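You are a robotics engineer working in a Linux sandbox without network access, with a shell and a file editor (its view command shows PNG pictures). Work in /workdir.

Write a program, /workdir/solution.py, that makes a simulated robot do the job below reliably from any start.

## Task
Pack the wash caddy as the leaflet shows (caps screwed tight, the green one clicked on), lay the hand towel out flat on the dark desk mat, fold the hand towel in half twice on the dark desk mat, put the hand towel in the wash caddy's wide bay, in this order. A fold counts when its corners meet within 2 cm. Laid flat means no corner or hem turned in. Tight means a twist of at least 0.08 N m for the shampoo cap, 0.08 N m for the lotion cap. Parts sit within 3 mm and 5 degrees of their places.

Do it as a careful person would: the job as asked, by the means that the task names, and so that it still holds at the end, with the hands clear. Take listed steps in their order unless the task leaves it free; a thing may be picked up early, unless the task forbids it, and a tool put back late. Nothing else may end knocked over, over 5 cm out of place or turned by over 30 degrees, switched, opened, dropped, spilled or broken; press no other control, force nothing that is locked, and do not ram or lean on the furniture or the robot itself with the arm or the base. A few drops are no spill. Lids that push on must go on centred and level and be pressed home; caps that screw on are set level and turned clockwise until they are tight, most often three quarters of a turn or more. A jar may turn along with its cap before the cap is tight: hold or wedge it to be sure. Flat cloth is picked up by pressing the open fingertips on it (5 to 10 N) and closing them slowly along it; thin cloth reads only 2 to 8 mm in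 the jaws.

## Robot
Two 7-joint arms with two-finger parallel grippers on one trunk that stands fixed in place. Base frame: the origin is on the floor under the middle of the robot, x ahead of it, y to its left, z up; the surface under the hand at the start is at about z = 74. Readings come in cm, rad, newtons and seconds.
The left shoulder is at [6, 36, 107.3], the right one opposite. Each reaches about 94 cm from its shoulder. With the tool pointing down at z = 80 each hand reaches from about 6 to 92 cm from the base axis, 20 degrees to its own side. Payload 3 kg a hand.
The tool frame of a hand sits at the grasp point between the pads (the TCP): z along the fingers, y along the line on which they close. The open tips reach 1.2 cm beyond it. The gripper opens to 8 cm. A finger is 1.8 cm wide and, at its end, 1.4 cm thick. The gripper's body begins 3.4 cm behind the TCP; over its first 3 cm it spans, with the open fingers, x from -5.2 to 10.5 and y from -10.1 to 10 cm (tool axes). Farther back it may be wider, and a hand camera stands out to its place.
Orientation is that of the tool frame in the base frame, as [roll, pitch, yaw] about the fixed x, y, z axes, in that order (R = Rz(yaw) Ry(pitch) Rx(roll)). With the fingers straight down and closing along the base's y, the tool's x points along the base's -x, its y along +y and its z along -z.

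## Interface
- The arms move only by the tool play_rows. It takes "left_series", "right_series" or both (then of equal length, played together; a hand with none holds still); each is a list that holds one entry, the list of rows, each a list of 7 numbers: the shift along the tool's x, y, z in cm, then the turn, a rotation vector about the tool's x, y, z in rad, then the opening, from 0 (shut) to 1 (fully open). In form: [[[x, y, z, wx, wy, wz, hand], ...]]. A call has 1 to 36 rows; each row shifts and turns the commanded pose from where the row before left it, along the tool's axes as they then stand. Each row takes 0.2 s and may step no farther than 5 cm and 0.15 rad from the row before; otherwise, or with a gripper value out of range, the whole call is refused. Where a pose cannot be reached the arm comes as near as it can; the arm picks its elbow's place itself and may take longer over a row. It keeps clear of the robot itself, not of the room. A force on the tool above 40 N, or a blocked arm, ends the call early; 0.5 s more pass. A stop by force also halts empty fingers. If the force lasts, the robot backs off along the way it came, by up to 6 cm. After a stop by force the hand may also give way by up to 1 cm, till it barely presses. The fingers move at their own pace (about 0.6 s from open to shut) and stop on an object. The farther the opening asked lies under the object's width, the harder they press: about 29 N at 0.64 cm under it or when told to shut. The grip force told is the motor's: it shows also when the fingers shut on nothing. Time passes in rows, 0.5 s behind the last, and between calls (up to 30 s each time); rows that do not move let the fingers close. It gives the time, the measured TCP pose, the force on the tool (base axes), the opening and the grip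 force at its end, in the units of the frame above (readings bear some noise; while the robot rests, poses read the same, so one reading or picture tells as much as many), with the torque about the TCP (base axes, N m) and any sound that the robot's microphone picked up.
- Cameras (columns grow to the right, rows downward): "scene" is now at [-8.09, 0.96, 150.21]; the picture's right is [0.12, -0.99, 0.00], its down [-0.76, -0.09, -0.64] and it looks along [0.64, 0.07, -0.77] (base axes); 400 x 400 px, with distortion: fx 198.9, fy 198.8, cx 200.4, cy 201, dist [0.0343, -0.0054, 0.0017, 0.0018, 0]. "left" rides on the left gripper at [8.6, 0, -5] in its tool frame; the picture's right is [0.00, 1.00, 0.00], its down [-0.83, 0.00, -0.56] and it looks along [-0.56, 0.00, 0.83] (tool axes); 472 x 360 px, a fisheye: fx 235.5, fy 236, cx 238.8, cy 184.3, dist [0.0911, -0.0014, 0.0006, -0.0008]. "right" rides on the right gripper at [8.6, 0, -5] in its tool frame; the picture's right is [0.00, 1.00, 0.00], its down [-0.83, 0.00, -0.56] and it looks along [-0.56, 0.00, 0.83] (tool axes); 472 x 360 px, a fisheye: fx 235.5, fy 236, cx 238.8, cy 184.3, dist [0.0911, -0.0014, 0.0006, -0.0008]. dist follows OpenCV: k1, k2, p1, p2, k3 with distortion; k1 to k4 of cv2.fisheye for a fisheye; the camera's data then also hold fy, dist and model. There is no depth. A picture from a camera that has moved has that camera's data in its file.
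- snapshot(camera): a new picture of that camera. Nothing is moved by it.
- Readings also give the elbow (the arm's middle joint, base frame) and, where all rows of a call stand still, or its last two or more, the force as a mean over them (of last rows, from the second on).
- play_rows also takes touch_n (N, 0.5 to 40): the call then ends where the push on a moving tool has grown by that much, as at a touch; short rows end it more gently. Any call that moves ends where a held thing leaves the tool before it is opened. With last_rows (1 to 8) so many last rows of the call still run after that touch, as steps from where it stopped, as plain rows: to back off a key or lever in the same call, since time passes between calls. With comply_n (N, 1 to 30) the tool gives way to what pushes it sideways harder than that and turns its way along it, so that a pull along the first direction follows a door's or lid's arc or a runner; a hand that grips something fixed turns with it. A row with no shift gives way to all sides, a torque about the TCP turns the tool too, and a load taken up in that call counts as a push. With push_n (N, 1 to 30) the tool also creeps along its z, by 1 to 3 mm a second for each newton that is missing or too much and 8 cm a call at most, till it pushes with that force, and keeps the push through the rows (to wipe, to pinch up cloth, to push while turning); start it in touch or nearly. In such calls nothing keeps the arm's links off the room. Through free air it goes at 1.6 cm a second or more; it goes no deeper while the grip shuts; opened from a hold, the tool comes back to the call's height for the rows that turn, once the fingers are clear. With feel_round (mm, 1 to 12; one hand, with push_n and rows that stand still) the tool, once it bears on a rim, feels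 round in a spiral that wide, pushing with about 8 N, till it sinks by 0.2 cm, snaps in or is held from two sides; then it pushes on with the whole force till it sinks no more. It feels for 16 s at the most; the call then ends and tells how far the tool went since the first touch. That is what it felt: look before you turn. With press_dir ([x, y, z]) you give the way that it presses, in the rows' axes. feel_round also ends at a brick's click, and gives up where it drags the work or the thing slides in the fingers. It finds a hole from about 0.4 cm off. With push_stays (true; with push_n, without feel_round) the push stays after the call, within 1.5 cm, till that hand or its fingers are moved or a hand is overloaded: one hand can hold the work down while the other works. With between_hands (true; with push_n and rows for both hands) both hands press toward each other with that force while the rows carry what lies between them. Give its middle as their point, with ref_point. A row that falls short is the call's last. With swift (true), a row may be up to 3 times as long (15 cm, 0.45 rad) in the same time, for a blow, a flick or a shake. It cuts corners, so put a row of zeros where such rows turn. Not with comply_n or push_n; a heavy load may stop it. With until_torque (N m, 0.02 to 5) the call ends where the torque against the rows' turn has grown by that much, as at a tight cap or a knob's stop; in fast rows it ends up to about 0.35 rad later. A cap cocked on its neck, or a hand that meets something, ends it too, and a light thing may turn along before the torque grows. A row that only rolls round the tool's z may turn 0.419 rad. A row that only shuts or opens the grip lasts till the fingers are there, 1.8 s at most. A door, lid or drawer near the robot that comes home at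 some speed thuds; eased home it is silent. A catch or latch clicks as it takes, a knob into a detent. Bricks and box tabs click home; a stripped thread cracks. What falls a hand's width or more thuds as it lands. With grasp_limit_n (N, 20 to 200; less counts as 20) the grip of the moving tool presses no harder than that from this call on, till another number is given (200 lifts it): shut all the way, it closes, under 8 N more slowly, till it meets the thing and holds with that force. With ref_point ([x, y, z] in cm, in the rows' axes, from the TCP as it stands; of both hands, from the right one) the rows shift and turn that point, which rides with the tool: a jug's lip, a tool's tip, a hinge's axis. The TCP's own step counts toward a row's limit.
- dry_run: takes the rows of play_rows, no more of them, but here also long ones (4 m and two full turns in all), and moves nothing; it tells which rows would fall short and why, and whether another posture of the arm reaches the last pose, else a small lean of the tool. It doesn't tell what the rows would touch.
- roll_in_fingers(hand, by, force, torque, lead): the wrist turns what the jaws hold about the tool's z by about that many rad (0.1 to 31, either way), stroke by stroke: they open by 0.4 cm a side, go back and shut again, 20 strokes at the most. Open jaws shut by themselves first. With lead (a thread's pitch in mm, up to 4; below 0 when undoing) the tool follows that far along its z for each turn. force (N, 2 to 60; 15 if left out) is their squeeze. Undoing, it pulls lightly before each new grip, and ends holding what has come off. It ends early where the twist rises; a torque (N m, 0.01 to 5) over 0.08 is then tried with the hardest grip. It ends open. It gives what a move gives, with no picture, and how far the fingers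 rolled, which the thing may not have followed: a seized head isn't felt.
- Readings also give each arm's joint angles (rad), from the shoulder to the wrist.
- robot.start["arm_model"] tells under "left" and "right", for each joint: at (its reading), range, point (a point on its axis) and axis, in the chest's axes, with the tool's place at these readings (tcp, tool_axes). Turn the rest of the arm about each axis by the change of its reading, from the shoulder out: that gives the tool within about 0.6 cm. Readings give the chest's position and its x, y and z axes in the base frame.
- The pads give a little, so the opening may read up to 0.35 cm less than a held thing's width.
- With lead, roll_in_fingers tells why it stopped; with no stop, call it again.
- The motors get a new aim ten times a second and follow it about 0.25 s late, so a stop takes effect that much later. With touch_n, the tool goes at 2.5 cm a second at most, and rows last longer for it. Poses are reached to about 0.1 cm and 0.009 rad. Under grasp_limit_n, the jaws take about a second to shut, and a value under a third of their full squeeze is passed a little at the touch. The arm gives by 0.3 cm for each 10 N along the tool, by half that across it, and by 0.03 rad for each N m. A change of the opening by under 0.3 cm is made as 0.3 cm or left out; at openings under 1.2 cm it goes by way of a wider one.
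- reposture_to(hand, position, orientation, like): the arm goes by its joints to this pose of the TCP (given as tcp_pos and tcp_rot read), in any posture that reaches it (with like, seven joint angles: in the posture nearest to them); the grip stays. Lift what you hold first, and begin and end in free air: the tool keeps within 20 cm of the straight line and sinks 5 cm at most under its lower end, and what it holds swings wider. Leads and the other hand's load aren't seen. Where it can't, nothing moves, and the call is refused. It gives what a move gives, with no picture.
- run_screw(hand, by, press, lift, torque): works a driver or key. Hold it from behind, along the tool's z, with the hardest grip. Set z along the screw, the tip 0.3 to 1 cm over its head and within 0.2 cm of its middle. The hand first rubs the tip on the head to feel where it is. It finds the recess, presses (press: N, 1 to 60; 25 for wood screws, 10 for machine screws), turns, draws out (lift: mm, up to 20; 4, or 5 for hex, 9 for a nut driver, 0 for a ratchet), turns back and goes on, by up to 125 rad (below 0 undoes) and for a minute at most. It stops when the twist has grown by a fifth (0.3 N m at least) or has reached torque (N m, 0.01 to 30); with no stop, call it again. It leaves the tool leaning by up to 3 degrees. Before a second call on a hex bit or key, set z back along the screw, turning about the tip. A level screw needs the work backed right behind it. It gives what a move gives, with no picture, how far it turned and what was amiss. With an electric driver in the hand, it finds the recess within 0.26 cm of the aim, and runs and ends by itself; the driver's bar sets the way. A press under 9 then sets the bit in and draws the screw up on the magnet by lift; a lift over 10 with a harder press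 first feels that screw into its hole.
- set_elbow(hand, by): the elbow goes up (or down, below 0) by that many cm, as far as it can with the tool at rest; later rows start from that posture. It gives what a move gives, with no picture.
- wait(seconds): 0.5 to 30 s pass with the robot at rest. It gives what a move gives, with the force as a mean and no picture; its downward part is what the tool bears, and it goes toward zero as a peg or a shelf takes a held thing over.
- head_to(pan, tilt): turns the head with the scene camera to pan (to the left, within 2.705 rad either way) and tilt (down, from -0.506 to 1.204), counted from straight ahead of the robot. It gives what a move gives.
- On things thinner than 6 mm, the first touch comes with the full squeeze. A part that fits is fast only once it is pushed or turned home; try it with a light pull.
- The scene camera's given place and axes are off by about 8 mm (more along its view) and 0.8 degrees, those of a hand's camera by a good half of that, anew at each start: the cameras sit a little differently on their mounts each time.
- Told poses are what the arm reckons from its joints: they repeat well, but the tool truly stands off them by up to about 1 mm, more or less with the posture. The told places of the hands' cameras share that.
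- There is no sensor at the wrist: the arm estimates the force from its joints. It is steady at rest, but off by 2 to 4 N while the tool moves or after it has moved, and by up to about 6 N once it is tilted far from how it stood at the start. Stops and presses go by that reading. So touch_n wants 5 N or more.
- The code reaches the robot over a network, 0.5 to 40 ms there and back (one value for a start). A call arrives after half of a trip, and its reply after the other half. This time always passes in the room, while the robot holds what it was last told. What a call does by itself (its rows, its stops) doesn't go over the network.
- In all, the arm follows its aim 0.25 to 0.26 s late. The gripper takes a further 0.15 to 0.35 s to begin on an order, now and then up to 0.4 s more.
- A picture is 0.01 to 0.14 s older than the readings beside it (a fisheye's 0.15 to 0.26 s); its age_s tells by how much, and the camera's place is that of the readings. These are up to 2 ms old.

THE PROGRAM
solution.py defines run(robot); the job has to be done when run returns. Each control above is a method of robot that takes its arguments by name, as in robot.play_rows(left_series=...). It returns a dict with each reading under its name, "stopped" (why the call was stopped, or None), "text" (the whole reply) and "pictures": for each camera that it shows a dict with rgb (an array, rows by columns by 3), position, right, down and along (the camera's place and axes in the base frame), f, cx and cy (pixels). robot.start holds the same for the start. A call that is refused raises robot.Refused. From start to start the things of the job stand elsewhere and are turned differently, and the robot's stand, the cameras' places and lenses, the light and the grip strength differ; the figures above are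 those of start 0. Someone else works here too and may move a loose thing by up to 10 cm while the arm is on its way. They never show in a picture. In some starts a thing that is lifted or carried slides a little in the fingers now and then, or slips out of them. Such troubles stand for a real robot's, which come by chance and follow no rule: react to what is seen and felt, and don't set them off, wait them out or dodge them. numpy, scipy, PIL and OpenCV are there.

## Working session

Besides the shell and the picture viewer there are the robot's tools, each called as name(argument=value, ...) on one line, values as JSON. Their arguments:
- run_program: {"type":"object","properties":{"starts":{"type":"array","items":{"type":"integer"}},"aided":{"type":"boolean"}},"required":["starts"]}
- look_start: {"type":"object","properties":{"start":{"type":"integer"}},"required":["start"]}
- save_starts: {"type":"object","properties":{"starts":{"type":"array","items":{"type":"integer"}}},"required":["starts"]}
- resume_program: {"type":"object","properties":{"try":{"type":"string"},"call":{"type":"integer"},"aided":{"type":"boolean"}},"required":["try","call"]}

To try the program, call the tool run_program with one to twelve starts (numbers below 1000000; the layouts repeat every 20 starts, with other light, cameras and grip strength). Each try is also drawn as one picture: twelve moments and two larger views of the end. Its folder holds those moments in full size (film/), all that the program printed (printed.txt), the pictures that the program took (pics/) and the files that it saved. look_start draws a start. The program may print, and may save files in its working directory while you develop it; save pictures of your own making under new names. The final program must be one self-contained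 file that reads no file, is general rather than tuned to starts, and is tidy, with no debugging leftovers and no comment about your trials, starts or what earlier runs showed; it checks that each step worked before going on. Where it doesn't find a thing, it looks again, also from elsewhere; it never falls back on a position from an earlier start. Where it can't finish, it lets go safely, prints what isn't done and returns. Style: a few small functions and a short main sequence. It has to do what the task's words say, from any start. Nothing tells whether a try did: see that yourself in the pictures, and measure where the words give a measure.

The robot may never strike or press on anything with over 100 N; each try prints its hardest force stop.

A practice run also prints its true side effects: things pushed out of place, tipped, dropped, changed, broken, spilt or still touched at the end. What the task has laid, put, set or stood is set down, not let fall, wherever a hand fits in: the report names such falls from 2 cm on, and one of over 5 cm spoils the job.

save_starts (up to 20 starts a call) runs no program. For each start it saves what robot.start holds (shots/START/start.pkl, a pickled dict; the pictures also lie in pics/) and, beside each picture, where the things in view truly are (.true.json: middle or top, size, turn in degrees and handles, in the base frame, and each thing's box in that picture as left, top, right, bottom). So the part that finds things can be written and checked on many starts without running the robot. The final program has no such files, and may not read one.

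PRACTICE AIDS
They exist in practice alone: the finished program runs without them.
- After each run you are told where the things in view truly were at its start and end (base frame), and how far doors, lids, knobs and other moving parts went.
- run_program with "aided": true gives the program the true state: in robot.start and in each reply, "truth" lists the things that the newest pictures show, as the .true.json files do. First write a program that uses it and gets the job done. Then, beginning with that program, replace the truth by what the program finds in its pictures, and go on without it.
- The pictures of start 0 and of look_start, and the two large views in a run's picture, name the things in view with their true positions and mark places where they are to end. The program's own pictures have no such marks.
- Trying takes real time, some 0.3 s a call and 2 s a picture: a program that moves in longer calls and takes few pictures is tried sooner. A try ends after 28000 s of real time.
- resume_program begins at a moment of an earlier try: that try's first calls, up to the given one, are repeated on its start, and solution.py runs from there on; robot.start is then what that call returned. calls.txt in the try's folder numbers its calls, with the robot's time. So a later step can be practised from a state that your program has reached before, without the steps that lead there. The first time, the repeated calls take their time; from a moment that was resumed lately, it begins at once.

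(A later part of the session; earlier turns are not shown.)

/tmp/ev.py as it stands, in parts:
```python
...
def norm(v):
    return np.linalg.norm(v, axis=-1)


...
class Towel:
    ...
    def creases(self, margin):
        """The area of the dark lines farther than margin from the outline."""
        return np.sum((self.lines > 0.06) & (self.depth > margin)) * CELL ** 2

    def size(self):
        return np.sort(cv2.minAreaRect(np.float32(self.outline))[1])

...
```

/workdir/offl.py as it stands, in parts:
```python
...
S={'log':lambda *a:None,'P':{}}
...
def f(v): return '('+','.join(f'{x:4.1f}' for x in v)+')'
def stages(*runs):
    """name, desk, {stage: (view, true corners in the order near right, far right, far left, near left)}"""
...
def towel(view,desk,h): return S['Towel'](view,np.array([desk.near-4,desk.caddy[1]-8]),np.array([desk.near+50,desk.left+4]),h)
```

```bash
cd /workdir; cat dev/kitsee.py dev/kitdo.py dev/mk.py
```

```text
# ---------------------------------------------------------------- finding the kit
# A kit maps "caddy", ("bottle", colour) and ("cap", colour) to [x, y, z of the foot, yaw].
# The caddy's place is that of its middle socket.

SOCKETS = {"pink": 8.2, "green": -8.2, "blue": 0.0}  # along the caddy, as the leaflet shows them
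BAY = (0.0, 14.35)
CADDY_FLOOR, CADDY_RIM, TRAY_FLOOR = TABLE + 0.6, TABLE + 4.7, TABLE + 0.4
BOTTLE_HEIGHT = {"pink": 10.0, "green": 11.6, "blue": 10.0}
CAP_HEIGHT = {"pink": 2.0, "green": 3.6, "blue": 2.0}
CAP_HOME = {"pink": 8.4, "green": 8.5, "blue": 8.4}  # a closed cap's rim above the bottle's foot

Solid = namedtuple("Solid", "thing colour points clean")  # clean: the heights at which its outline is fitted
Marks = namedtuple("Marks", "view thing points normals edges sought")


def prism(*rings):
    """The vertices of a square prism with rounded edges, from (half width, radius, height) rings."""
    angles = np.linspace(0, np.pi / 2, 6) + np.arange(4)[:, None] * np.pi / 2
    signs = np.sign(toward(angles.mean(axis=1))).T[:, None]
    return np.vstack([level(((half - r) * signs + r * toward(angles.T).T).reshape(-1, 2), z) for half, r, z in rings])


def kit_solids():
    for colour, along in SOCKETS.items():
        yield Solid("caddy", colour, prism((2.3, 0.01, 0), (2.3, 0.01, 4.1)) + [along, 0, 0], (2.8, 9))
        yield Solid(("bottle", colour), colour, prism((1.78, 0.5, 0), (1.78, 0.5, 8.32), (1.3, 0.05, 8.65)), (4.5, 9))
        yield Solid(("bottle", colour), colour, prism((1.1, 1.1, 8.7), (1.1, 1.1, BOTTLE_HEIGHT[colour])), (0, 0))
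        yield Solid(("cap", colour), colour, prism((1.45, 1.45, 0), (1.45, 1.45, CAP_HEIGHT[colour])), (0.3, 9))


SOLIDS = list(kit_solids())


def placed(points, place):
    return np.asarray(points) @ turn([0, 0, place[3]]).T + place[:3]


def socket(kit, colour):
    return placed([SOCKETS[colour], 0, 0], kit["caddy"])


def outline(view, solid, kit):
    """The solid's own vertices that make its outline in the view, and that outline in pixels."""
    points = placed(solid.points, kit[solid.thing])
    rays = view.rays(points)
    hull = cv2.convexHull(np.float32(rays[:, :2] / np.maximum(rays[:, 2:], 0.1)), returnPoints=False)[:, 0]
    return solid.points[hull], np.float32(view.project(points[hull]))


def share_seen(views, masks, places, heights):
    """For each place, the share of the views whose mask is set there at these heights."""
    values = np.array([view.at(mask, level(places, z)) for view, mask in zip(views, masks) for z in heights])
    return np.nansum(values, axis=0) / np.maximum(np.isfinite(values).sum(axis=0), 0.7 * len(values))


def kit_middle(view):
    """Where the three colours lie closest together on the table."""
    places = grid((65, 0), 70, 1.0)
    near = [gaussian_filter(share_seen([view], [view.mask(c)], places, [TABLE + 4]), 7) for c in SOCKETS]
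    score, middle = peak(np.min(near, axis=0), places)
    return middle if score > 0.02 else None


def search_kit(views, middle, spacing=0.3):
    """The rough places of those things that the views agree on."""
    places = grid(middle, 27, spacing)
    masks = {colour: [view.mask(colour) for view in views] for colour in SOCKETS}

    def fill(colour, heights, width):
        return uniform_filter(share_seen(views, masks[colour], places, heights), int(width / spacing) | 1)

    rims = {colour: fill(colour, [CADDY_RIM - 0.3], 4.8) for colour in SOCKETS}
    rows = [(sum(np.sqrt(np.roll(np.maximum(rims[c], 0), np.rint(-along * toward(yaw) / spacing).astype(int), (0, 1)))
                 for c, along in SOCKETS.items()), yaw) for yaw in np.arange(-1.0, 1.01, 0.05)]
    scores, yaw = max(rows, key=lambda entry: entry[0].max())
    score, xy = peak(scores, places)
    kit = {"caddy": np.array([*xy, CADDY_FLOOR, yaw])} if score > 1.5 else {}
    for colour in SOCKETS:
        score, xy = peak(fill(colour, TABLE + np.array([6.0, 7.5, 8.8]), 3.3), places)
        if score < 0.5:
            continue
        packed = "caddy" in kit and norm(xy - socket(kit, colour)[:2]) < 1.5
        kit["bottle", colour] = np.array([*xy, CADDY_FLOOR if packed else TRAY_FLOOR, yaw])
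        capped = share_seen(views, masks[colour], grid(xy, 0.4, 0.2), [CADDY_FLOOR + BOTTLE_HEIGHT[colour]]).mean()
        for (view, mask), solid in product(zip(views, masks[colour]), SOLIDS):
            if solid.colour == colour and solid.thing in kit:
                cv2.fillConvexPoly(mask, np.int32(outline(view, solid, kit)[1]), 0)
        loose, spot = peak(fill(colour, TRAY_FLOOR + CAP_HEIGHT[colour] * np.array([0.4, 0.9]), 2.1), places)
        if max(capped, loose) > 0.45:
            kit["cap", colour] = np.r_[spot, TRAY_FLOOR, 0] if loose > capped else np.r_[xy, CADDY_FLOOR + CAP_HOME[colour], 0]
    return kit


def outline_marks(view, kit, width):
    """For each solid: points of its free outline, their normals in the picture and the edge pixels found there."""
    solids = [solid for solid in SOLIDS if solid.thing in kit]
    shapes = [outline(view, solid, kit) for solid in solids]
    depths = [norm(view.rays(placed(solid.points.mean(axis=0), kit[solid.thing]))) for solid in solids]
    for solid, (vertices, pixels), depth in zip(solids, shapes, depths):
        run = np.r_[0, np.cumsum(norm(np.roll(pixels, -1, axis=0) - pixels))]
        stations = np.linspace(0, run[-1], 60, endpoint=False) + [[0], [0.3]]
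        own = np.stack([np.interp(stations, run, np.r_[axis, axis[0]]) for axis in vertices.T], axis=-1)
        here, next_to = view.project(placed(own, kit[solid.thing]))
        normals = left_of(unit(next_to - here))
        normals *= np.sign(np.sum(normals * (here - pixels.mean(axis=0)), axis=1))[:, None]
        edges, found = colour_edges(view, solid.colour, here, normals, width)
        free = (own[0, :, 2] > solid.clean[0]) & (own[0, :, 2] < solid.clean[1])
        for other, (_, cover), other_depth in zip(solids, shapes, depths):
            if other is not solid and (other_depth < depth or other.colour == solid.colour):
                free &= np.array([cv2.pointPolygonTest(cover, point, True) < -2 for point in here.tolist()])
        yield Marks(view, solid.thing, own[0][free & found], normals[free & found], edges[free & found], free.sum())


def fit_kit(views, kit, calibrate=False):
    """Moves the things (and the camera on its mount) until their outlines lie on the colour edges."""
    start = np.r_[views[0].mount, np.ravel(list(kit.values()))]
    heights = [0.01 if thing == "caddy" else 0.03 if place[2] < CADDY_RIM else 1.0 for thing, place in kit.items()]
    slack = np.r_[MOUNT_SLACK * calibrate, np.ravel([(1.0, 1.0, z, 0.3) for z in heights])]

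    def misfit(values):
        places = dict(zip(kit, values[8:].reshape(-1, 4)))
        return np.concatenate([np.sum((m.view.project(placed(m.points, places[m.thing]), values[:8]) - m.edges) * m.normals, axis=1)
                               for m in marks])

    values = start
    for width in (8, 6, 4, 3, 2.5):
        marks = [mark for view in views for mark in outline_marks(view, kit, width)]
        values = robust_fit(misfit, values, start, slack, width / 5)
        kit = dict(zip(kit, values[8:].reshape(-1, 4)))
        views[0].mount[:] = values[:8]
    return kit


def support(views, kit, things, width=1.5):
    """The share of the things' free outline along which the views show a colour edge."""
    marks = [m for view in views for m in outline_marks(view, kit, width) if m.thing in things]
    return sum(len(m.points) for m in marks) / max(sum(m.sought for m in marks), 10)
# ---------------------------------------------------------------- packing the kit

PACKING_ORDER = [("bottle", "pink"), ("bottle", "green"), ("bottle", "blue"), ("cap", "pink"), ("cap", "blue"), ("cap", "green")]
OVER_KIT = TABLE + 13.5  # what passes at this height clears the tallest bottle
SURVEY_POSES = [(-4, -2, 23, 1.6), (-2, 0, 24, 0.0), (3, 3, 23, -1.3), (-5, 7, 18, -0.3), (-5, -7, 18, 0.3),
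                (6, -3, 19, 1.7), (0, 0, 31, 0.8), (0, 0, 31, -0.7), (0, 0, 27, 2.2)]  # x, y, z, yaw about the kit


def find_with_head(rig, find):
    """What find makes of the scene camera's picture; it turns the head until there is something."""
    for pan in (None, 0.0, -0.5, 0.5):
        if pan is not None:
            rig.call("head_to", pan=pan, tilt=0.9)
        found = find(View(rig.picture("scene")))
        if found is not None:
            return found
    raise Trouble("the head camera finds nothing")


def route(hand, goal, height):
    """The way to the goal: up to height, across and down."""
    height = max(height, goal[2])
    here = hand.pose
    return [hand.eased(shifted(here, z=max(height - here[2], 0))), hand.eased(shifted(goal, z=height - goal[2])), hand.eased(goal)]


def survey(hand, kit=None):
    """Finds the kit anew from several sides, and from further ones while a thing is missing.

    The first survey, with no kit yet, takes more views and also finds the camera's errors.
    """
    middle = kit["caddy"][:2] + [0, -8] if kit else find_with_head(hand.rig, kit_middle)
    views = []
    for x, y, z, yaw in SURVEY_POSES:
        views.append(hand.look(*route(hand, pose(middle + [x, y], TABLE + z, yaw, 0.25 * toward(yaw)), 0), opening=8))
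        if len(views) < (3 if kit else 6):
            continue
        found = search_kit(views, middle)
        found = found and fit_kit(views, found, calibrate=not kit)
        missing = [thing for thing in ["caddy", *PACKING_ORDER] if thing not in found or support(views, found, [thing]) < 0.35]
        log('SURVEY', [round(support(views, found, [thing]), 2) for thing in found])
        if not missing:
            return found
    raise Trouble(f"cannot find {missing} standing upright")


def recheck(view, kit, things):
    """Refines the things' places from a close view; they must not have moved."""
    fitted = fit_kit([view], kit)
    log('AIM', things, support([view], fitted, things), [(fitted[thing][:2] - kit[thing][:2]).round(2).tolist() for thing in things])
    if support([view], fitted, things) < 0.15:
        raise Trouble(f"{things[-1]} has moved")
    for thing in things:
        if norm(fitted[thing][:2] - kit[thing][:2]) < 0.3:
            kit[thing] = (kit[thing] + fitted[thing]) / 2


def hold(thing, place):
    """The pose in which the hand holds the thing when that stands at the place."""
    kind, colour = thing
    if kind == "bottle":
        yaw = wrap(place[3], np.pi / 2)
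        return pose(place, place[2] + BOTTLE_HEIGHT[colour] - 3.0, yaw, 0.25 * toward(yaw))
    if colour == "green":
        return pose(place, place[2] + 2.4, 0.0, (0.25, 0.0))
    return pose(place, place[2] + 1.7, np.pi / 2 if place[2] < CADDY_RIM else 0.0)


def fetch(hand, kit, thing):
    """Grips the thing and lifts it a little; gives the pose of the grip."""
    width, clearance = (3.6, 7.0) if thing[0] == "bottle" else (2.9, 6.0)
    hover = shifted(hold(thing, kit[thing]), z=clearance)
    recheck(hand.look(*route(hand, hover, OVER_KIT + TIP), opening=width + 2.6), kit, [thing])
    grasp = hold(thing, kit[thing])
    hand.go(hand.eased(shifted(grasp, z=clearance - 2)))
    if hand.touch(grasp, 8) > grasp[2] + 0.5:
        raise Trouble(f"something is in the way of {thing}")
    hand.grip(0)
    if abs(hand.gap - width) > 0.35:
        raise Trouble(f"the grip missed {thing}")
    hand.go(shifted(grasp, z=1.5), step=1.0)
    return grasp


def ease_in(hand, goal, below):
    """Lowers what the hand holds toward the goal and coaxes it past a rim; tells whether the hand came below that height."""
    return hand.touch(goal) < below or hand.press(10, 6) < below or hand.press(8, 5, feel_round=3) < below


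def insert_bottle(hand, kit, thing):
    seat = hold(thing, np.r_[socket(kit, thing[1]), kit["caddy"][3]])
    hand.go(*route(hand, shifted(seat, z=5.5), OVER_KIT + seat[2] - CADDY_FLOOR))
    spy(hand, 'over socket', thing, seat)
    if not ease_in(hand, shifted(seat, z=-0.8), seat[2] + 2.5):
        raise Trouble(f"{thing} does not go into its socket")
    if hand.pose[2] > seat[2] + 0.3:
        hand.press(10, 8)


def slide_in_fingers(view, hand, thing, height):
    """How far a cap that was gripped this high above its rim has since slid down."""
    def seen(slide):
        return support([view], {thing: np.r_[hand.pose[:2], hand.pose[2] - height - slide, 0]}, [thing], 5)

    slides = np.arange(-0.3, 1.3, 0.05)
    scores = np.array([seen(slide) for slide in slides])
    log('SLIDE', np.median(slides[scores >= scores.max() - 0.03]), scores.round(1))
    return np.median(slides[scores >= scores.max() - 0.03])


def put_cap_on(hand, kit, thing):
    """Sets the cap level on its bottle's neck."""
    colour = thing[1]
    rim, neck = CADDY_FLOOR + CAP_HOME[colour], BOTTLE_HEIGHT[colour] - CAP_HOME[colour]
    home = hold(thing, np.r_[kit["bottle", colour][:2], rim, 0])
    view = hand.look(*route(hand, shifted(home, z=neck + 3.5), OVER_KIT + home[2] - rim))
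    recheck(view, kit, ["caddy", ("bottle", colour)])
    home[:3] = *kit["bottle", colour][:2], home[2] + slide_in_fingers(view, hand, thing, home[2] - rim)
    for offset in ((0, 0), (0.2, 0), (-0.2, 0)):
        hand.go(shifted(home, offset, neck + 0.7), step=2.0)
        spy(hand, 'over neck', thing, home)
        if ease_in(hand, shifted(home, offset, -1.0), home[2] + 1.1):
            break
    if not -0.7 < hand.pose[2] - home[2] < 1.1:
        raise Trouble(f"{thing} does not sit on its neck")


def screw_tight(hand):
    for _ in range(3):
        reply = hand.rig.call("roll_in_fingers", hand=hand.name, by=16, force=20, torque=0.15, lead=3)
        if "rose to the torque" in reply["text"]:
            return
        if "nothing" in reply["text"]:
            break
    raise Trouble("the cap did not come tight")


def is_home(kit, thing):
    kind, colour = thing
    if kind == "bottle":
        return norm(kit[thing][:2] - socket(kit, colour)[:2]) < 0.6
    return CADDY_RIM < kit[thing][2] < CADDY_FLOOR + CAP_HOME[colour] + 0.3


def pack_part(hand, kit, thing):
    grasp = fetch(hand, kit, thing)
    try:
        (insert_bottle if thing[0] == "bottle" else put_cap_on)(hand, kit, thing)
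    except Trouble:
        if hand.holds and hand.gap > 2.5:
            hand.go(*route(hand, shifted(grasp, z=3), OVER_KIT + grasp[2] - TABLE))
            hand.touch(shifted(grasp, z=-0.5))
        raise
    if thing == ("cap", "green"):
        hand.press(25, 12)
    elif thing[0] == "cap":
        screw_tight(hand)


def pack_caddy(rig):
    hand = rig.right
    kit = survey(hand)
    for _ in range(10):
        spy_kit(hand, kit)
        thing = next((thing for thing in PACKING_ORDER if not is_home(kit, thing)), None)
        if thing is None:
            return kit
        try:
            pack_part(hand, kit, thing)
        except Trouble as trouble:
            print(trouble); log('TROUBLE', trouble)
        hand.grip(5.5)
        hand.go(hand.eased(shifted(hand.pose, z=max(OVER_KIT + 3 - hand.pose[2], 0))), step=3)
        kit = survey(hand, kit)
    raise Trouble(f"{thing} could not be packed")
def run(robot):
    rig = Rig(Spy(robot))
    try:
        pack_caddy(rig)
    except Trouble as t:
        log('GIVE UP', t); print('give up', t)
```

```bash
cd /workdir; cat dev/towelsee.py; cat fake.py; cat offl.py
```

```text
# ---------------------------------------------------------------- finding the mat and the towel

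LONG, SHORT = 41.7, 27.5  # the towel's sides
CELL = 0.2  # the spacing of a view from above

Tip = namedtuple("Tip", "point inward angle square")  # square: a clean corner of the cloth


def towel_middle(view):
    places = grid((60, 10), 60, 1.0)
    cloth = share_seen([view], [view.mask("orange")], places, [TABLE + 2])
    lit = np.nan_to_num(view.at(view.hsv[..., 2], level(places, TABLE + 2)))
    score, middle = peak(gaussian_filter(cloth * lit, 5), places)
    return middle if score > 0.2 * np.median(view.hsv[..., 2]) else None


def rough_mat_corner(view, middle):
    """The mat's near left corner: where it first turns bright on the way out from the towel."""
    steps, across = np.arange(0, 55, 0.25), np.arange(-14, 14, 1.0)
    corner = []
    for way in np.array([(-1, 0), (0, 1)]):
        points = level(middle + steps[:, None, None] * way + across[:, None] * left_of(way), TABLE)
        light = np.median(np.nan_to_num(view.at(view.rgb[..., 2], points)), axis=1)
        rise = light[6:] - light[:-6]
        if rise.max() < 0.3 * np.median(light[:60]):
            raise Trouble("cannot see the edge of the mat")
        corner.append(middle + steps[3 + np.argmax(rise)] * way)
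    return np.array([corner[0][0], corner[1][1]])


def fit_mat(views, corner):
    """Fits the mat's near and left edges, and the camera's errors with them; gives their corner."""
    edge = np.array([(0, -y, 0) for y in range(2, 60)] + [(x, 0, 0) for x in range(2, 38)], float)
    outward = np.where(edge[:, :1] > 0, (0, 1, 0), (-1, 0, 0))
    start = values = np.r_[views[0].mount, corner, TABLE, 0]

    def misfit(values):
        return np.concatenate([np.sum((view.project(placed(points, values[8:]), values[:8]) - edges) * normals, axis=1)
                               for view, points, normals, edges in marks])

    for width in (20, 12, 6, 3):
        marks = []
        for view in views:
            here, out, along = (view.project(placed(edge + 0.1 * way, values[8:])) for way in (0, outward, np.cross(outward, (0, 0, 1))))
            normals = left_of(unit(along - here))
            normals *= np.sign(np.sum(normals * (out - here), axis=1))[:, None]
            edges, found = colour_edges(view, "dark", here, normals, width)
            marks.append((view, edge[found], normals[found], edges[found]))
        values = robust_fit(misfit, values, start, np.r_[MOUNT_SLACK, 2, 2, 0, 0.05], width / 6)
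        views[0].mount[:] = values[:8]
    return values[8:10]


class Towel:
    """The towel as a view from above shows it within a box of the table: outline, tips and dark lines."""

    def __init__(self, view, low, high, height=TABLE + 0.3):
        places = grid((low + high) / 2, np.max(high - low) / 2, CELL)
        self.origin = places[0, 0]
        orange, hue, light = (np.nan_to_num(view.at(image, level(places, height)))
                              for image in (view.contrast("orange"), view.mask("orange"), view.rgb[..., 0]))
        inside = (hue > 0.5) & np.all((places > low) & (places < high), axis=-1)
        if inside.sum() * CELL ** 2 < 60:
            raise Trouble("cannot see the towel")
        cloth = np.uint8(inside & (orange > 0.4 * np.median(orange[inside])))
        contour = max(cv2.findContours(cloth, cv2.RETR_EXTERNAL, cv2.CHAIN_APPROX_NONE)[0], key=cv2.contourArea)
        cloth = cv2.fillPoly(np.zeros_like(cloth), [contour], 1)
        self.depth = cv2.distanceTransform(cloth, cv2.DIST_L2, 5) * CELL - cv2.distanceTransform(1 - cloth, cv2.DIST_L2, 5) * CELL
        self.spread = cloth.sum() * CELL ** 2 / (LONG * SHORT)
        self.middle = places[cloth > 0].mean(axis=0)
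        light = gaussian_filter(light, 0.8)
        self.lines = (1 - light / np.maximum(cv2.morphologyEx(light, cv2.MORPH_CLOSE, np.ones((9, 9))), 1)) * (self.depth > 0.7)
        self.outline = self.even(self.origin + gaussian_filter(contour[:, 0, ::-1] * CELL, (1, 0), mode="wrap"))
        self.tips = list(self.find_tips())

    @staticmethod
    def even(ring):
        """The ring, anticlockwise and in steps of one cell."""
        ring = ring if cv2.contourArea(np.float32(ring), oriented=True) > 0 else ring[::-1]
        run = np.r_[0, np.cumsum(norm(np.diff(ring, axis=0)))]
        return np.transpose([np.interp(np.arange(0, run[-1], CELL), run, axis) for axis in ring.T])

    def find_tips(self, reach=20):
        ring = self.outline
        back, ahead = unit(np.roll(ring, reach, axis=0) - ring), unit(np.roll(ring, -reach, axis=0) - ring)
        angles = (heading(back.T) - heading(ahead.T)) % (2 * np.pi)
        for i in np.flatnonzero((angles == minimum_filter1d(angles, 2 * reach, mode="wrap")) & (angles < 2.3)):
            (a, b), (c, d) = (ring.take(i + side * np.array([9, 30]), axis=0, mode="wrap") for side in (-1, 1))
            square = abs(unit(b - a) @ unit(d - c)) < 0.3
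            apex = a + (b - a) * (left_of(d - c) @ (c - a)) / (left_of(d - c) @ (b - a)) if square else ring[i]
            square = square and norm(apex - ring[i]) < 0.9
            yield Tip(apex if square else ring[i], unit(back[i] + ahead[i]), angles[i], square)

    def at(self, image, points):
        return np.nan_to_num(sample(image, (points - self.origin)[..., ::-1] / CELL), nan=-1)

    def edge_between(self, a, b):
        """The share of the way from a to b along which an edge of the cloth shows, outlined or as a dark line."""
        points = np.linspace(a, b, 80)[6:-6, None] + np.arange(-1.4, 1.5, CELL)[:, None] * left_of(unit(b - a))
        line = uniform_filter(self.at(self.lines, points), (5, 1)).max(axis=1) > 0.035
        depth = self.at(self.depth, points)
        return np.mean(line | ((depth.min(axis=1) < 0) & (depth.max(axis=1) > 0)))

    def creases(self, margin):
        """The area of the dark lines farther than margin from the outline."""
        return np.sum((self.lines > 0.06) & (self.depth > margin)) * CELL ** 2

    def size(self):
        return np.sort(cv2.minAreaRect(np.float32(self.outline))[1])
# kinematic smoke test of solution.py with the towel pictures of a run: fake.py RUN START [-v]
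import sys,re,glob,json,os,pickle,ast,cv2,numpy as np
from scipy.spatial.transform import Rotation as R
run,st=sys.argv[1:3]; d=f'/workdir/runs/{run}_start{st}'
os.makedirs('/tmp/fake',exist_ok=True); os.chdir('/tmp/fake'); open('log.txt','w')
S={}; exec(compile(open('/workdir/solution.py').read(),'solution.py','exec'),S)
def load(f):
    x=json.load(open(f[:-4]+'.json')); x={k:(np.array(v) if isinstance(v,list) else v) for k,v in x.items()}; x['rgb']=cv2.imread(f)[:,:,::-1].copy(); return x
L=open(d+'/log.txt').read().split('\n'); pics=[f for f in sorted(glob.glob(d+'/pics/*.png')) if '/000_' not in f]; k=-1; tops=[]
for l in L:
    if ' snap ' in l: k+=1
    if l.startswith('TOP'): tops.append(pics[k])
    if l.startswith('DESK'):
        n=[float(x) for x in re.findall(r'-?\d+\.\d*',l)]; desk=S['Desk'](n[0],n[1],np.array(n[2:4])); mount=n[4:]
class Fake:
    Refused=RuntimeError
    def __init__(s):
        s.start=pickle.load(open(f'/workdir/shots/{int(st)%20}/start.pkl','rb')); s.s=dict(s.start); s.start['truth']=[{'name':'wash caddy','centre':[desk.caddy[0],desk.caddy[1]-14.5]}]
    def snapshot(s,camera): return {'pictures':{camera:load(tops.pop(0))}}
    def play_rows(s,**kw):
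        for h in ('left','right'):
            if h+'_series' in kw:
                p=np.array(s.s[h+'_tcp_pos']); A=R.from_euler('xyz',s.s[h+'_tcp_rot'])
                for r in kw[h+'_series'][0]:
                    assert np.linalg.norm(r[:3])<=5 and np.linalg.norm(r[3:6])<=.15+1e-9 and 0<=r[6]<=1,r
                    p=p+A.apply(r[:3]); A=A*R.from_rotvec(r[3:6])
                s.s[h+'_tcp_pos']=p.round(2).tolist(); s.s[h+'_tcp_rot']=A.as_euler('xyz').tolist(); s.s[h+'_finger_gap']=max(r[6]*8,.4)
        return dict(s.s,stopped=None,text='')
    def reposture_to(s,**kw): return dict(s.s,stopped=None,text='')
def fd(rig,kit): rig.left.mount[:]=mount; return desk
S['find_desk']=fd; S['spy_cloth']=lambda tag,*h:S['log'](tag,[x.pose.round(2).tolist() for x in h])
try: S['run'](Fake())
except IndexError as e:
    if tops: raise
print(st,' '.join(l[5:] for l in open('log.txt').read().split('\n') if l.startswith('MOVE ')))
# offline access to the towel views of a run
import sys,re,glob,json,ast,cv2,numpy as np
S={'log':lambda *a:None,'P':{}}
for m in 'base kitsee kitdo towelsee toweldo'.split(): exec(compile(open(f'/workdir/dev/{m}.py').read(),m,'exec'),S)
def load(f):
    x=json.load(open(f[:-4]+'.json')); x={k:(np.array(v) if isinstance(v,list) else v) for k,v in x.items()}; x['rgb']=cv2.imread(f)[:,:,::-1].copy(); return x
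def f(v): return '('+','.join(f'{x:4.1f}' for x in v)+')'
def stages(*runs):
    """name, desk, {stage: (view, true corners in the order near right, far right, far left, near left)}"""
    for run in runs:
      for d in sorted(glob.glob(f'/workdir/runs/{run}_start*'),key=lambda d:int(d.split('start')[1])):
        L=open(d+'/log.txt').read().split('\n'); pics=[f for f in sorted(glob.glob(d+'/pics/*.png')) if '/000_' not in f]; k=-1; out={}; st=None; n=0
        for l in L:
            if ' snap ' in l: k+=1
            if l.startswith('DESK'): v=[float(x) for x in re.findall(r'-?\d+\.\d*',l)]; desk=S['Desk'](v[0],v[1],np.array(v[2:4])); mount=np.array(v[4:])
            if l.startswith('TOP'):
                m=re.search(r'(\[\[[-\d., \[\]]*\]\]) ([\d.]+)$',l)
                if not m: continue
                last=(pics[k],np.array(ast.literal_eval(m.group(1))))
                if st and st not in out: out[st]=last
                st=None
            if l.startswith('G1'): c=last[1][:,:2]-last[1][:,:2].mean(0); o=np.argsort(np.arctan2(c[:,1],c[:,0])); out={0:last}
            if l.startswith('REL'): st=int(l[3])
            if l.startswith('CLOOK') and '[[' in l: n+=1; out[f'c{n}']=(pics[k],np.array(ast.literal_eval(l[l.index('[['):])))
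        if out: yield d.split('/')[-1].replace('_start','/'),desk,{s:(S['View'](load(p),mount),C[o]) for s,(p,C) in out.items()}
def towel(view,desk,h): return S['Towel'](view,np.array([desk.near-4,desk.caddy[1]-8]),np.array([desk.near+50,desk.left+4]),h)
```

```bash
cd /workdir; cat > th.py <<'E'
from offl import *
def M(C): return max(np.linalg.norm(a[:2]-b[:2]) for a in C for b in C)
for name,desk,st in stages(*sys.argv[1:]):
    out=[]
    for s in (1,2,3):
        if s not in st: continue
        v,C=st[s]
        if s==3 and C[:,1].mean()>desk.caddy[1]: continue
        try:
            if s<3: T=towel(v,desk,74.3+.45*s)
            else: bay=desk.caddy-[0,9.9]; T=S['Towel'](v,bay-18,bay+18,76)
        except Exception as e: print(e); continue
        m=M(C) if s>1 else max(np.linalg.norm(C[0,:2]-C[1,:2]),np.linalg.norm(C[2,:2]-C[3,:2]))
        out.append(f'{s}: M{m:4.1f} {f(T.size())} sp{T.spread:.3f} c{T.creases(1.2):4.1f},{T.creases(1.7):4.1f},{T.creases(2.2):4.1f}')
    print(name,' | '.join(out))
E
python3 th.py 025 026 027
```

```text
025/1 1: M 1.6 (14.6,43.0) sp0.511 c 0.0, 0.0, 0.0 | 2: M 1.7 (14.5,20.8) sp0.252 c 0.0, 0.0, 0.0 | 3: M 2.5 (15.0,19.5) sp0.235 c21.2,17.2,13.0
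025/2 1: M 1.6 (14.5,43.8) sp0.514 c 0.6, 0.0, 0.0 | 2: M 2.3 (14.8,21.4) sp0.261 c 0.0, 0.0, 0.0 | 3: M 1.9 (15.2,20.6) sp0.252 c 1.2, 1.2, 1.2
025/3 1: M 1.6 (14.7,43.2) sp0.517 c 0.0, 0.0, 0.0 | 2: M 2.3 (14.5,21.3) sp0.261 c 0.0, 0.0, 0.0 | 3: M 1.7 (14.5,20.6) sp0.252 c 0.4, 0.4, 0.4
025/4 1: M 0.8 (14.3,43.1) sp0.511 c 0.6, 0.0, 0.0 | 2: M 1.1 (14.4,21.0) sp0.260 c 0.0, 0.0, 0.0 | 3: M 3.7 (16.0,21.3) sp0.270 c10.1, 5.8, 1.4
025/6 1: M 1.4 (14.7,43.2) sp0.514 c 0.0, 0.0, 0.0 | 2: M 3.3 (14.6,21.2) sp0.258 c 0.6, 0.0, 0.0
025/7 1: M 1.3 (14.7,43.2) sp0.517 c 0.0, 0.0, 0.0 | 2: M 1.7 (14.5,21.7) sp0.263 c 0.0, 0.0, 0.0 | 3: M 0.9 (14.4,21.0) sp0.254 c 0.0, 0.0, 0.0
025/8 1: M 1.3 (14.5,43.2) sp0.512 c 0.0, 0.0, 0.0 | 2: M 1.4 (14.2,21.4) sp0.261 c 0.0, 0.0, 0.0 | 3: M 2.0 (14.8,20.9) sp0.253 c 0.0, 0.0, 0.0
025/9 1: M 1.3 (14.9,43.5) sp0.523 c 0.0, 0.0, 0.0 | 2: M 1.4 (14.6,21.3) sp0.261 c 0.0, 0.0, 0.0 | 3: M 2.7 (15.8,21.2) sp0.260 c 0.1, 0.0, 0.0
025/13 1: M 1.6 (14.6,43.2) sp0.512 c 0.0, 0.0, 0.0 | 2: M 1.8 (14.7,21.1) sp0.258 c 0.0, 0.0, 0.0 | 3: M 2.2 (14.8,21.0) sp0.257 c 1.6, 1.6, 1.1
025/18 1: M 1.6 (14.5,43.3) sp0.514 c 0.0, 0.0, 0.0 | 2: M 1.5 (14.6,21.2) sp0.256 c 0.0, 0.0, 0.0 | 3: M 1.6 (14.8,21.1) sp0.252 c 0.2, 0.2, 0.2
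025/19 1: M 1.1 (14.5,43.2) sp0.515 c 1.6, 0.1, 0.0 | 2: M 0.8 (14.6,21.3) sp0.261 c 0.0, 0.0, 0.0 | 3: M 1.9 (15.6,20.6) sp0.255 c 8.4, 7.5, 6.9
026/40 1: M 1.2 (14.3,43.0) sp0.513 c 0.0, 0.0, 0.0 | 2: M 0.5 (14.7,21.0) sp0.260 c 0.0, 0.0, 0.0 | 3: M 1.3 (14.7,20.7) sp0.249 c 0.0, 0.0, 0.0
026/41 1: M 2.3 (15.0,42.5) sp0.529 c11.2,11.2, 9.2 | 2: M 1.7 (15.6,21.0) sp0.260 c 0.0, 0.0, 0.0 | 3: M 2.6 (15.2,21.0) sp0.255 c 0.0, 0.0, 0.0
026/43 1: M 1.2 (14.0,42.8) sp0.507 c 1.0, 0.0, 0.0 | 2: M 0.3 (15.0,21.0) sp0.261 c 0.3, 0.1, 0.0 | 3: M 9.0 (15.1,20.6) sp0.240 c 7.6, 6.9, 6.2
026/45 1: M 0.8 (14.1,42.4) sp0.507 c 0.0, 0.0, 0.0 | 2: M 0.9 (14.5,22.0) sp0.270 c 3.7, 2.1, 0.3 | 3: M 1.4 (14.3,21.2) sp0.256 c 0.2, 0.0, 0.0
026/46 1: M 1.2 (14.6,43.1) sp0.515 c 0.1, 0.0, 0.0 | 2: M 0.9 (14.9,21.7) sp0.270 c 0.0, 0.0, 0.0 | 3: M 0.9 (14.3,21.5) sp0.258 c 0.1, 0.1, 0.1
026/49 1: M 1.3 (14.5,43.1) sp0.515 c 0.0, 0.0, 0.0 | 2: M 0.7 (14.4,21.8) sp0.264 c 0.0, 0.0, 0.0 | 3: M 1.1 (14.3,21.1) sp0.255 c 0.0, 0.0, 0.0
026/50 1: M 1.1 (14.6,43.2) sp0.517 c 0.0, 0.0, 0.0 | 2: M 1.2 (15.2,21.2) sp0.272 c 0.0, 0.0, 0.0 | 3: M 1.9 (15.4,20.6) sp0.258 c 0.0, 0.0, 0.0
026/51 1: M 1.5 (14.5,42.9) sp0.512 c 0.0, 0.0, 0.0 | 2: M 0.8 (14.6,21.6) sp0.262 c 0.0, 0.0, 0.0 | 3: M 1.1 (14.3,21.0) sp0.254 c 0.0, 0.0, 0.0
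026/52 1: M 1.8 (14.9,43.1) sp0.512 c 0.0, 0.0, 0.0 | 2: M 1.7 (14.4,21.2) sp0.254 c 0.0, 0.0, 0.0 | 3: M 2.6 (14.6,21.2) sp0.251 c 0.5, 0.0, 0.0
026/53 1: M 1.0 (14.4,43.0) sp0.513 c 0.0, 0.0, 0.0 | 2: M 0.7 (14.7,21.4) sp0.269 c 0.0, 0.0, 0.0 | 3: M 1.1 (14.4,21.2) sp0.254 c 0.4, 0.4, 0.4
026/57 1: M 1.5 (14.6,43.0) sp0.510 c 0.0, 0.0, 0.0 | 2: M 0.6 (14.5,21.5) sp0.260 c 0.0, 0.0, 0.0 | 3: M 1.0 (14.2,20.6) sp0.247 c 0.8, 0.7, 0.7
026/59 1: M 1.9 (14.7,43.0) sp0.511 c 0.0, 0.0, 0.0 | 2: M 1.7 (14.4,21.5) sp0.260 c 0.0, 0.0, 0.0 | 3: M 0.9 (14.8,20.8) sp0.246 c 0.0, 0.0, 0.0
027/60 1: M 0.8 (14.2,42.5) sp0.507 c 0.0, 0.0, 0.0 | 2: M 0.9 (14.6,21.4) sp0.270 c 0.0, 0.0, 0.0
027/61 1: M 2.2 (14.6,43.4) sp0.518 c 0.2, 0.0, 0.0 | 2: M 1.6 (14.7,21.9) sp0.269 c 0.0, 0.0, 0.0
027/63 1: M 1.1 (14.3,43.1) sp0.516 c 0.2, 0.0, 0.0 | 2: M 0.8 (15.0,21.6) sp0.270 c 0.9, 0.2, 0.0
027/65 1: M 1.4 (14.0,42.8) sp0.504 c 0.0, 0.0, 0.0 | 2: M 0.7 (14.6,21.2) sp0.267 c 0.0, 0.0, 0.0
027/66 1: M 0.7 (14.6,42.9) sp0.513 c 0.0, 0.0, 0.0 | 2: M 1.0 (15.2,21.6) sp0.277 c 0.0, 0.0, 0.0
027/69 1: M 0.9 (14.1,42.8) sp0.512 c 1.5, 0.1, 0.0 | 2: M 1.0 (14.8,21.6) sp0.276 c 0.0, 0.0, 0.0
027/70 1: M 0.9 (14.0,42.8) sp0.505 c 0.0, 0.0, 0.0 | 2: M 0.9 (14.6,21.8) sp0.272 c 0.0, 0.0, 0.0
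027/71 1: M 1.3 (14.4,43.1) sp0.512 c 0.0, 0.0, 0.0 | 2: M 0.7 (14.7,21.6) sp0.269 c 0.0, 0.0, 0.0
027/72 1: M 0.6 (14.2,42.5) sp0.508 c 0.0, 0.0, 0.0 | 2: M 1.1 (14.6,22.3) sp0.271 c 0.0, 0.0, 0.0
027/73 1: M 0.8 (14.2,42.6) sp0.510 c 0.0, 0.0, 0.0 | 2: M 1.2 (15.0,21.6) sp0.277 c 0.0, 0.0, 0.0
027/77 1: M 1.5 (14.3,43.4) sp0.510 c 0.2, 0.0, 0.0 | 2: M 1.1 (14.8,21.5) sp0.269 c 0.0, 0.0, 0.0
027/79 1: M 1.2 (14.4,42.8) sp0.511 c 0.0, 0.0, 0.0 | 2: M 1.3 (15.4,21.9) sp0.280 c 1.1, 0.4, 0.0
```

```bash
cd /workdir; cat st.py | head -40; python3 st.py 027 2>&1 | cut -c1-230; python3 ph.py 027 1 | cut -c1-230; python3 ph.py 027 2 | cut -c1-230
```

```text
# stage errors from the logs of a run: st.py RUN
import sys,glob,re,numpy as np,ast
np.set_printoptions(precision=1,suppress=True,linewidth=200)
def f(v): return '('+','.join(f'{x:.1f}' for x in v)+')'
for d in sorted(glob.glob(f'/workdir/runs/{sys.argv[1]}_start*'),key=lambda d:int(d.split('start')[1])):
    try: L=open(d+'/log.txt').read().split('\n')
    except: continue
    stage=0; out=[]; moves=[]; flat=None; base=None
    for l in L:
        if l.startswith('MOVE '):
            k=l[5:]; moves.append({'fold':'F','bay':'B'}.get(k,k[0])); stage=stage if k in ('fold','bay') else 0
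        if l.startswith(('TROUBLE','GIVE')): moves.append('['+l[8:48]+']')
        if l.startswith('REL'): stage=int(l[3])
        if l.startswith('TOP'):
            m=re.search(r'(\[\[[-\d., \[\]]*\]\]) ([\d.]+)$',l)
            if not m: continue
            C=np.array(ast.literal_eval(m.group(1)))
            if stage==0: flat=C; continue
            c=flat[:,:2]-flat[:,:2].mean(0); o=np.argsort(np.arctan2(c[:,1],c[:,0])) # near right, far right, far left, near left
            F=flat[o][:,:2]; C=C[o]; al=(F[2]-F[1])/np.linalg.norm(F[2]-F[1]); aw=np.array([al[1],-al[0]]); R=np.array([aw,al])
            if stage==1:
                out.append('flat'+f(np.linalg.norm(np.roll(F,-1,0)-F,axis=1))+f' sk{(F[0]+F[3]-F[1]-F[2])@al/2:.1f} F1 R'+f(np.r_[R@(C[0]-C[1])[:2],C[0,2]-74])+' L'+f(np.r_[R@(C[3]-C[2])[:2],C[3,2]-74]))
            else:
                if stage==3:
                    R=np.array([[0,-1],[1,0]])*(1 if C[1,0]<float(re.search(r'caddy=array\(\[ *([\d.]+)',' '.join(L)).group(1)) else -1)
                mx=max(np.linalg.norm(a[:2]-b[:2]) for a in C for b in C); m3=max(np.linalg.norm(a-b) for a in C for b in C)
                out.append(f'F{stage} '+''.join(n+f(R@(C[i]-C[1])[:2]) for n,i in (('C',0),('B',3),('A',2)))+f' z{C[:,2].max()-C[:,2].min():.1f} M{mx:.1f}')
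    print(d.split('_')[-1][5:],''.join(moves),' | '.join(out))
60 hdhhFFB flat(26.8,40.9,27.5,41.7) sk0.3 F1 R(-0.3,-0.2,2.0) L(-0.3,-0.7,1.9) | F2 C(0.0,-0.3)B(0.4,-0.4)A(0.7,0.2) z2.2 M0.9 | F3 C(-0.2,0.5)B(-0.6,0.4)A(-0.3,0.9) z2.1 M0.9 | F3 C(0.0,0.4)B(-0.7,0.4)A(0.2,0.9) z2.1 M1.0 | F3 C
61 hdhhFFB flat(27.4,41.4,27.4,41.8) sk0.5 F1 R(-1.5,-0.7,2.0) L(0.6,-2.1,2.2) | F2 C(-1.1,-0.7)B(0.5,-0.3)A(0.1,-0.9) z2.4 M1.6 | F3 C(-1.7,2.3)B(-0.9,0.3)A(-1.4,0.4) z2.1 M2.9 | F3 C(-1.9,2.7)B(-1.1,1.6)A(-1.9,2.4) z2.0 M3.3 | F
63 hdhhd[the pinch got no cloth]hd[the pinch got no cloth]hhdhhFFB flat(27.3,41.4,27.1,41.5) sk0.6 F1 R(-0.1,-0.3,1.6) L(0.1,-1.1,2.6) | F2 C(-0.0,-0.4)B(0.8,-0.2)A(0.6,-0.1) z2.2 M0.8 | F3 C(-0.8,0.6)B(-0.3,-0.6)A(-0.8,-0.1) z2.1
65 hdhhdhhFFB flat(27.6,41.5,27.1,41.6) sk-0.1 F1 R(-0.5,-0.2,2.5) L(-0.3,-1.4,2.4) | F2 C(0.1,-0.4)B(0.4,-0.6)A(0.4,-0.4) z2.0 M0.7 | F3 C(-0.3,0.0)B(-0.7,0.2)A(0.4,-0.8) z1.8 M1.5 | F3 C(0.0,-0.2)B(-0.7,0.5)A(0.3,-0.8) z1.7 M1.6
66 hdhhFFB flat(26.8,41.0,27.8,41.8) sk-0.4 F1 R(-0.2,-0.0,2.1) L(-0.1,-0.7,2.3) | F2 C(0.2,-0.2)B(0.8,-0.6)A(0.7,0.4) z2.4 M1.0 | F3 C(3.2,-0.9)B(2.5,-0.9)A(3.2,-0.8) z2.1 M3.3 | F3 C(4.2,-2.1)B(3.9,-2.0)A(4.4,-1.3) z2.0 M4.7 | F
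69 hdhhFFB flat(27.6,41.5,27.2,41.3) sk0.4 F1 R(0.4,0.2,1.8) L(-0.2,-0.9,2.3) | F2 C(0.5,0.2)B(1.0,-0.2)A(0.9,0.5) z2.2 M1.0 | F3 C(-0.1,0.1)B(-0.7,0.0)A(0.2,0.2) z2.1 M0.9 | F3 C(-0.4,0.4)B(-1.0,0.5)A(0.3,0.9) z1.9 M1.4 | F3 C(-0
70 hdfhdhhFFB flat(27.4,41.1,27.3,41.5) sk0.5 F1 R(-0.4,-0.2,2.2) L(0.2,-0.9,1.6) | F2 C(-0.1,-0.2)B(0.6,-0.7)A(0.5,-0.2) z1.8 M0.9 | F3 C(-0.3,0.3)B(-1.0,0.4)A(-0.4,0.5) z1.8 M1.1 | F3 C(3.9,-0.3)B(3.5,-0.4)A(4.6,-1.1) z1.6 M4.7 
71 hdhhFFB flat(27.6,41.3,27.5,41.6) sk0.6 F1 R(-0.3,-0.3,1.5) L(0.2,-1.3,2.2) | F2 C(-0.2,-0.3)B(0.5,-0.3)A(0.3,-0.2) z2.5 M0.7 | F3 C(-0.3,0.1)B(-0.4,-1.1)A(-1.3,-0.2) z2.3 M1.3 | F3 C(-0.2,0.1)B(-0.6,-0.6)A(-0.7,0.1) z2.4 M0.8 
72 hdhhFFB flat(27.6,41.1,27.3,41.8) sk0.3 F1 R(-0.2,-0.4,1.7) L(-0.0,-0.6,2.0) | F2 C(-0.0,-0.5)B(0.2,-1.1)A(0.4,-0.1) z2.0 M1.1 | F3 C(-0.5,0.4)B(-1.0,0.1)A(-0.2,0.1) z2.0 M1.0 | F3 C(-0.4,0.1)B(-0.8,-0.3)A(0.3,0.0) z2.1 M1.1 | 
73 hdhhFFB flat(27.4,41.3,27.6,41.6) sk0.5 F1 R(-0.5,-0.0,1.8) L(-0.3,-0.7,2.1) | F2 C(-0.2,-0.1)B(0.9,-0.4)A(0.9,0.3) z2.1 M1.2 | F3 C(-0.5,0.7)B(-1.2,0.3)A(-0.1,0.4) z2.1 M1.2 | F3 C(-0.2,0.5)B(-1.1,0.8)A(-0.1,1.2) z2.1 M1.4 | F
77 hdhfhFFB flat(27.7,41.5,27.3,41.6) sk0.6 F1 R(-1.1,-0.4,2.3) L(0.4,-1.4,2.0) | F2 C(-0.5,-0.4)B(0.5,0.1)A(0.1,-0.2) z2.0 M1.1 | F3 C(0.5,0.4)B(1.6,0.0)A(1.4,-0.5) z1.8 M1.6 | F3 C(1.3,-0.5)B(2.1,-0.1)A(2.1,-0.8) z1.8 M2.2 | F3 
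79 hdhhFFB flat(27.6,41.4,27.6,41.8) sk0.1 F1 R(-0.1,-0.4,1.4) L(-0.1,-1.2,2.2) | F2 C(-0.1,-0.4)B(1.1,-0.8)A(1.2,-0.2) z2.3 M1.3 | F3 C(-0.5,0.4)B(-0.9,-0.4)A(-0.6,-0.3) z2.1 M1.0 | F3 C(-0.4,0.6)B(-1.0,0.4)A(-0.1,0.5) z2.2 M1.1 
60 [0.48, 0.45] pre(-3.5,-1.6,-2.6)(-3.5,1.5,-2.6) G1(0.1,-1.2,-1.2)(-0.0,0.9,-1.3) REL1(0.1,-1.1,-1.3)(-0.2,0.8,-1.3) ->(3.3,-0.8,-1.1)(3.6,0.9,-1.1)
61 [0.67, 0.41] pre(-3.3,-1.2,-2.7)(-3.3,1.5,-2.7) G1(0.0,-0.4,-1.3)(0.1,0.3,-1.3) REL1(-0.2,-0.4,-1.2)(-0.1,0.3,-1.4) ->(2.4,-1.0,-1.1)(3.6,0.0,-0.9)
63 [0.44, 0.44] pre(-3.8,-1.4,-2.6)(-3.5,1.3,-2.6) G1(0.0,-1.2,-1.0)(0.1,0.8,-1.3) REL1(-0.0,-1.3,-1.0)(-0.1,0.8,-1.3) ->(3.4,-1.1,-1.4)(3.2,0.8,-0.4)
65 [0.42, 0.42] pre(-3.6,-1.7,-2.7)(-3.5,1.3,-2.7) G1(-0.0,-1.5,-1.1)(0.1,0.9,-1.3) REL1(-0.1,-1.3,-1.2)(-0.0,0.9,-1.3) ->(2.4,-1.1,-0.6)(3.3,0.9,-0.7)
66 [0.44, 0.58] pre(-3.5,-1.3,-2.7)(-3.4,1.4,-2.5) G1(-0.0,-0.8,-1.3)(-0.0,1.1,-1.4) REL1(-0.1,-0.8,-1.1)(-0.2,1.2,-1.4) ->(3.0,-0.6,-0.9)(3.2,1.2,-0.9)
69 [0.56, 0.42] pre(-3.5,-1.6,-2.6)(-3.4,1.6,-2.6) G1(0.0,-1.2,-1.1)(0.1,1.3,-1.3) REL1(-0.1,-1.2,-1.0)(-0.1,1.3,-1.4) ->(3.2,-1.1,-1.2)(3.3,1.3,-0.8)
70 [0.4, 0.4] pre(-3.4,-1.5,-2.3)(-3.5,1.6,-2.7) G1(0.2,-1.3,-1.0)(0.1,1.1,-1.4) REL1(-0.0,-1.3,-1.0)(-0.1,1.1,-1.3) ->(3.2,-1.0,-0.8)(3.9,1.1,-1.4)
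71 [0.42, 0.42] pre(-3.6,-1.3,-2.7)(-3.7,1.4,-2.6) G1(0.0,-1.2,-1.2)(0.1,0.7,-1.3) REL1(-0.2,-1.2,-1.2)(-0.1,0.7,-1.3) ->(3.2,-1.1,-1.6)(3.6,0.7,-0.9)
72 [0.43, 0.4] pre(-3.4,-1.3,-2.7)(-3.5,1.7,-2.6) G1(0.1,-1.0,-1.2)(0.1,1.0,-1.3) REL1(-0.1,-1.0,-1.2)(-0.1,1.1,-1.2) ->(3.3,-1.0,-1.4)(3.8,1.0,-1.0)
73 [0.47, 0.44] pre(-3.4,-1.4,-2.5)(-3.4,1.5,-2.6) G1(0.1,-0.8,-1.0)(0.1,1.1,-1.4) REL1(-0.1,-0.9,-1.0)(-0.1,1.1,-1.4) ->(3.2,-0.8,-1.2)(3.5,1.2,-0.9)
77 [0.49, 0.52] pre(-3.7,-1.7,-2.7)(-3.4,1.2,-2.6) G1(-0.0,-1.4,-1.2)(0.1,0.5,-1.4) REL1(-0.1,-1.4,-1.1)(-0.1,0.4,-1.4) ->(2.8,-1.2,-0.8)(3.5,0.4,-1.0)
79 [0.44, 0.44] pre(-3.7,-1.6,-2.6)(-3.4,1.6,-2.6) G1(0.1,-1.4,-1.1)(0.0,1.0,-1.4) REL1(-0.1,-1.4,-1.0)(-0.1,1.0,-1.3) ->(3.3,-1.1,-1.5)(3.4,1.0,-0.9)
60 [0.73] pre(4.1,3.2,-1.0)(4.5,3.9,-2.6) G2(4.2,0.1,1.7)(3.5,1.1,-1.4) REL2(4.2,-1.3,0.2)(3.6,2.1,-0.8) ->(4.3,-3.0,-3.7)(4.6,-2.4,-2.7)
61 [0.81] pre(4.2,2.5,-0.6)(3.7,4.6,-2.5) G2(4.2,-1.2,1.8)(3.1,1.2,-0.9) REL2(4.3,-1.6,-0.1)(3.2,1.4,0.2) ->(4.7,-2.4,-4.0)(4.2,-3.0,-2.3)
63 [0.71] pre(3.7,3.0,-0.2)(3.6,4.1,-1.5) G2(3.4,-1.0,2.5)(3.2,1.3,-0.9) REL2(4.1,-1.8,0.1)(3.4,1.5,0.1) ->(4.8,-2.4,-3.8)(4.6,-2.3,-2.5)
65 [0.73] pre(3.9,3.0,-0.6)(4.2,4.4,-1.9) G2(3.8,-0.5,2.2)(3.5,1.6,-1.1) REL2(4.0,-1.7,0.8)(3.7,1.7,0.5) ->(4.4,-3.1,-3.5)(4.4,-2.9,-2.5)
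66 [0.65] pre(4.2,3.5,-0.6)(4.4,4.3,-2.4) G2(4.1,0.3,2.4)(3.5,1.6,-1.0) REL2(4.6,-1.6,0.5)(3.7,1.9,-0.1) ->(4.7,-3.4,-3.6)(4.7,-2.4,-2.3)
69 [0.66] pre(4.2,3.5,-0.5)(4.4,4.4,-1.8) G2(4.4,1.1,1.6)(3.1,2.6,-0.9) REL2(4.8,-1.1,0.9)(3.4,2.8,0.4) ->(4.9,-3.2,-3.7)(4.8,-2.4,-2.6)
70 [0.71] pre(4.4,3.7,-1.4)(4.2,4.6,-1.8) G2(4.2,0.9,1.6)(3.6,1.5,-1.0) REL2(4.6,-0.7,1.0)(4.0,1.8,-0.4) ->(4.9,-3.0,-3.7)(4.8,-2.5,-3.0)
71 [0.67] pre(4.1,3.1,-0.8)(3.9,4.4,-2.7) G2(3.5,-1.2,2.4)(3.1,1.4,-1.1) REL2(4.3,-1.8,0.2)(3.3,1.6,-0.0) ->(4.7,-2.6,-3.8)(4.5,-2.5,-2.3)
72 [0.78] pre(4.4,3.9,-1.0)(4.4,4.5,-2.6) G2(3.6,1.1,1.5)(2.9,2.0,0.0) REL2(4.3,0.3,0.8)(3.5,1.9,0.4) ->(4.4,-3.2,-3.6)(4.6,-2.2,-2.8)
73 [0.68] pre(4.3,3.4,-0.8)(4.6,4.1,-2.5) G2(4.4,0.4,1.8)(3.3,2.4,-0.9) REL2(4.5,-1.2,1.0)(3.5,2.4,0.5) ->(4.9,-3.1,-3.9)(4.9,-2.4,-2.8)
77 [0.68] pre(4.4,2.9,-0.6)(4.0,4.3,-1.6) G2(4.0,-0.3,2.0)(3.6,1.2,-1.2) REL2(4.4,-1.3,0.4)(3.4,1.8,0.1) ->(4.6,-2.5,-3.5)(4.2,-2.8,-2.6)
79 [0.7] pre(4.3,3.4,-0.6)(4.4,4.6,-2.2) G2(4.3,0.0,1.9)(3.3,1.7,-1.2) REL2(4.6,-1.5,0.8)(3.8,2.0,-0.0) ->(4.9,-3.2,-3.9)(5.1,-2.6,-2.5)
```

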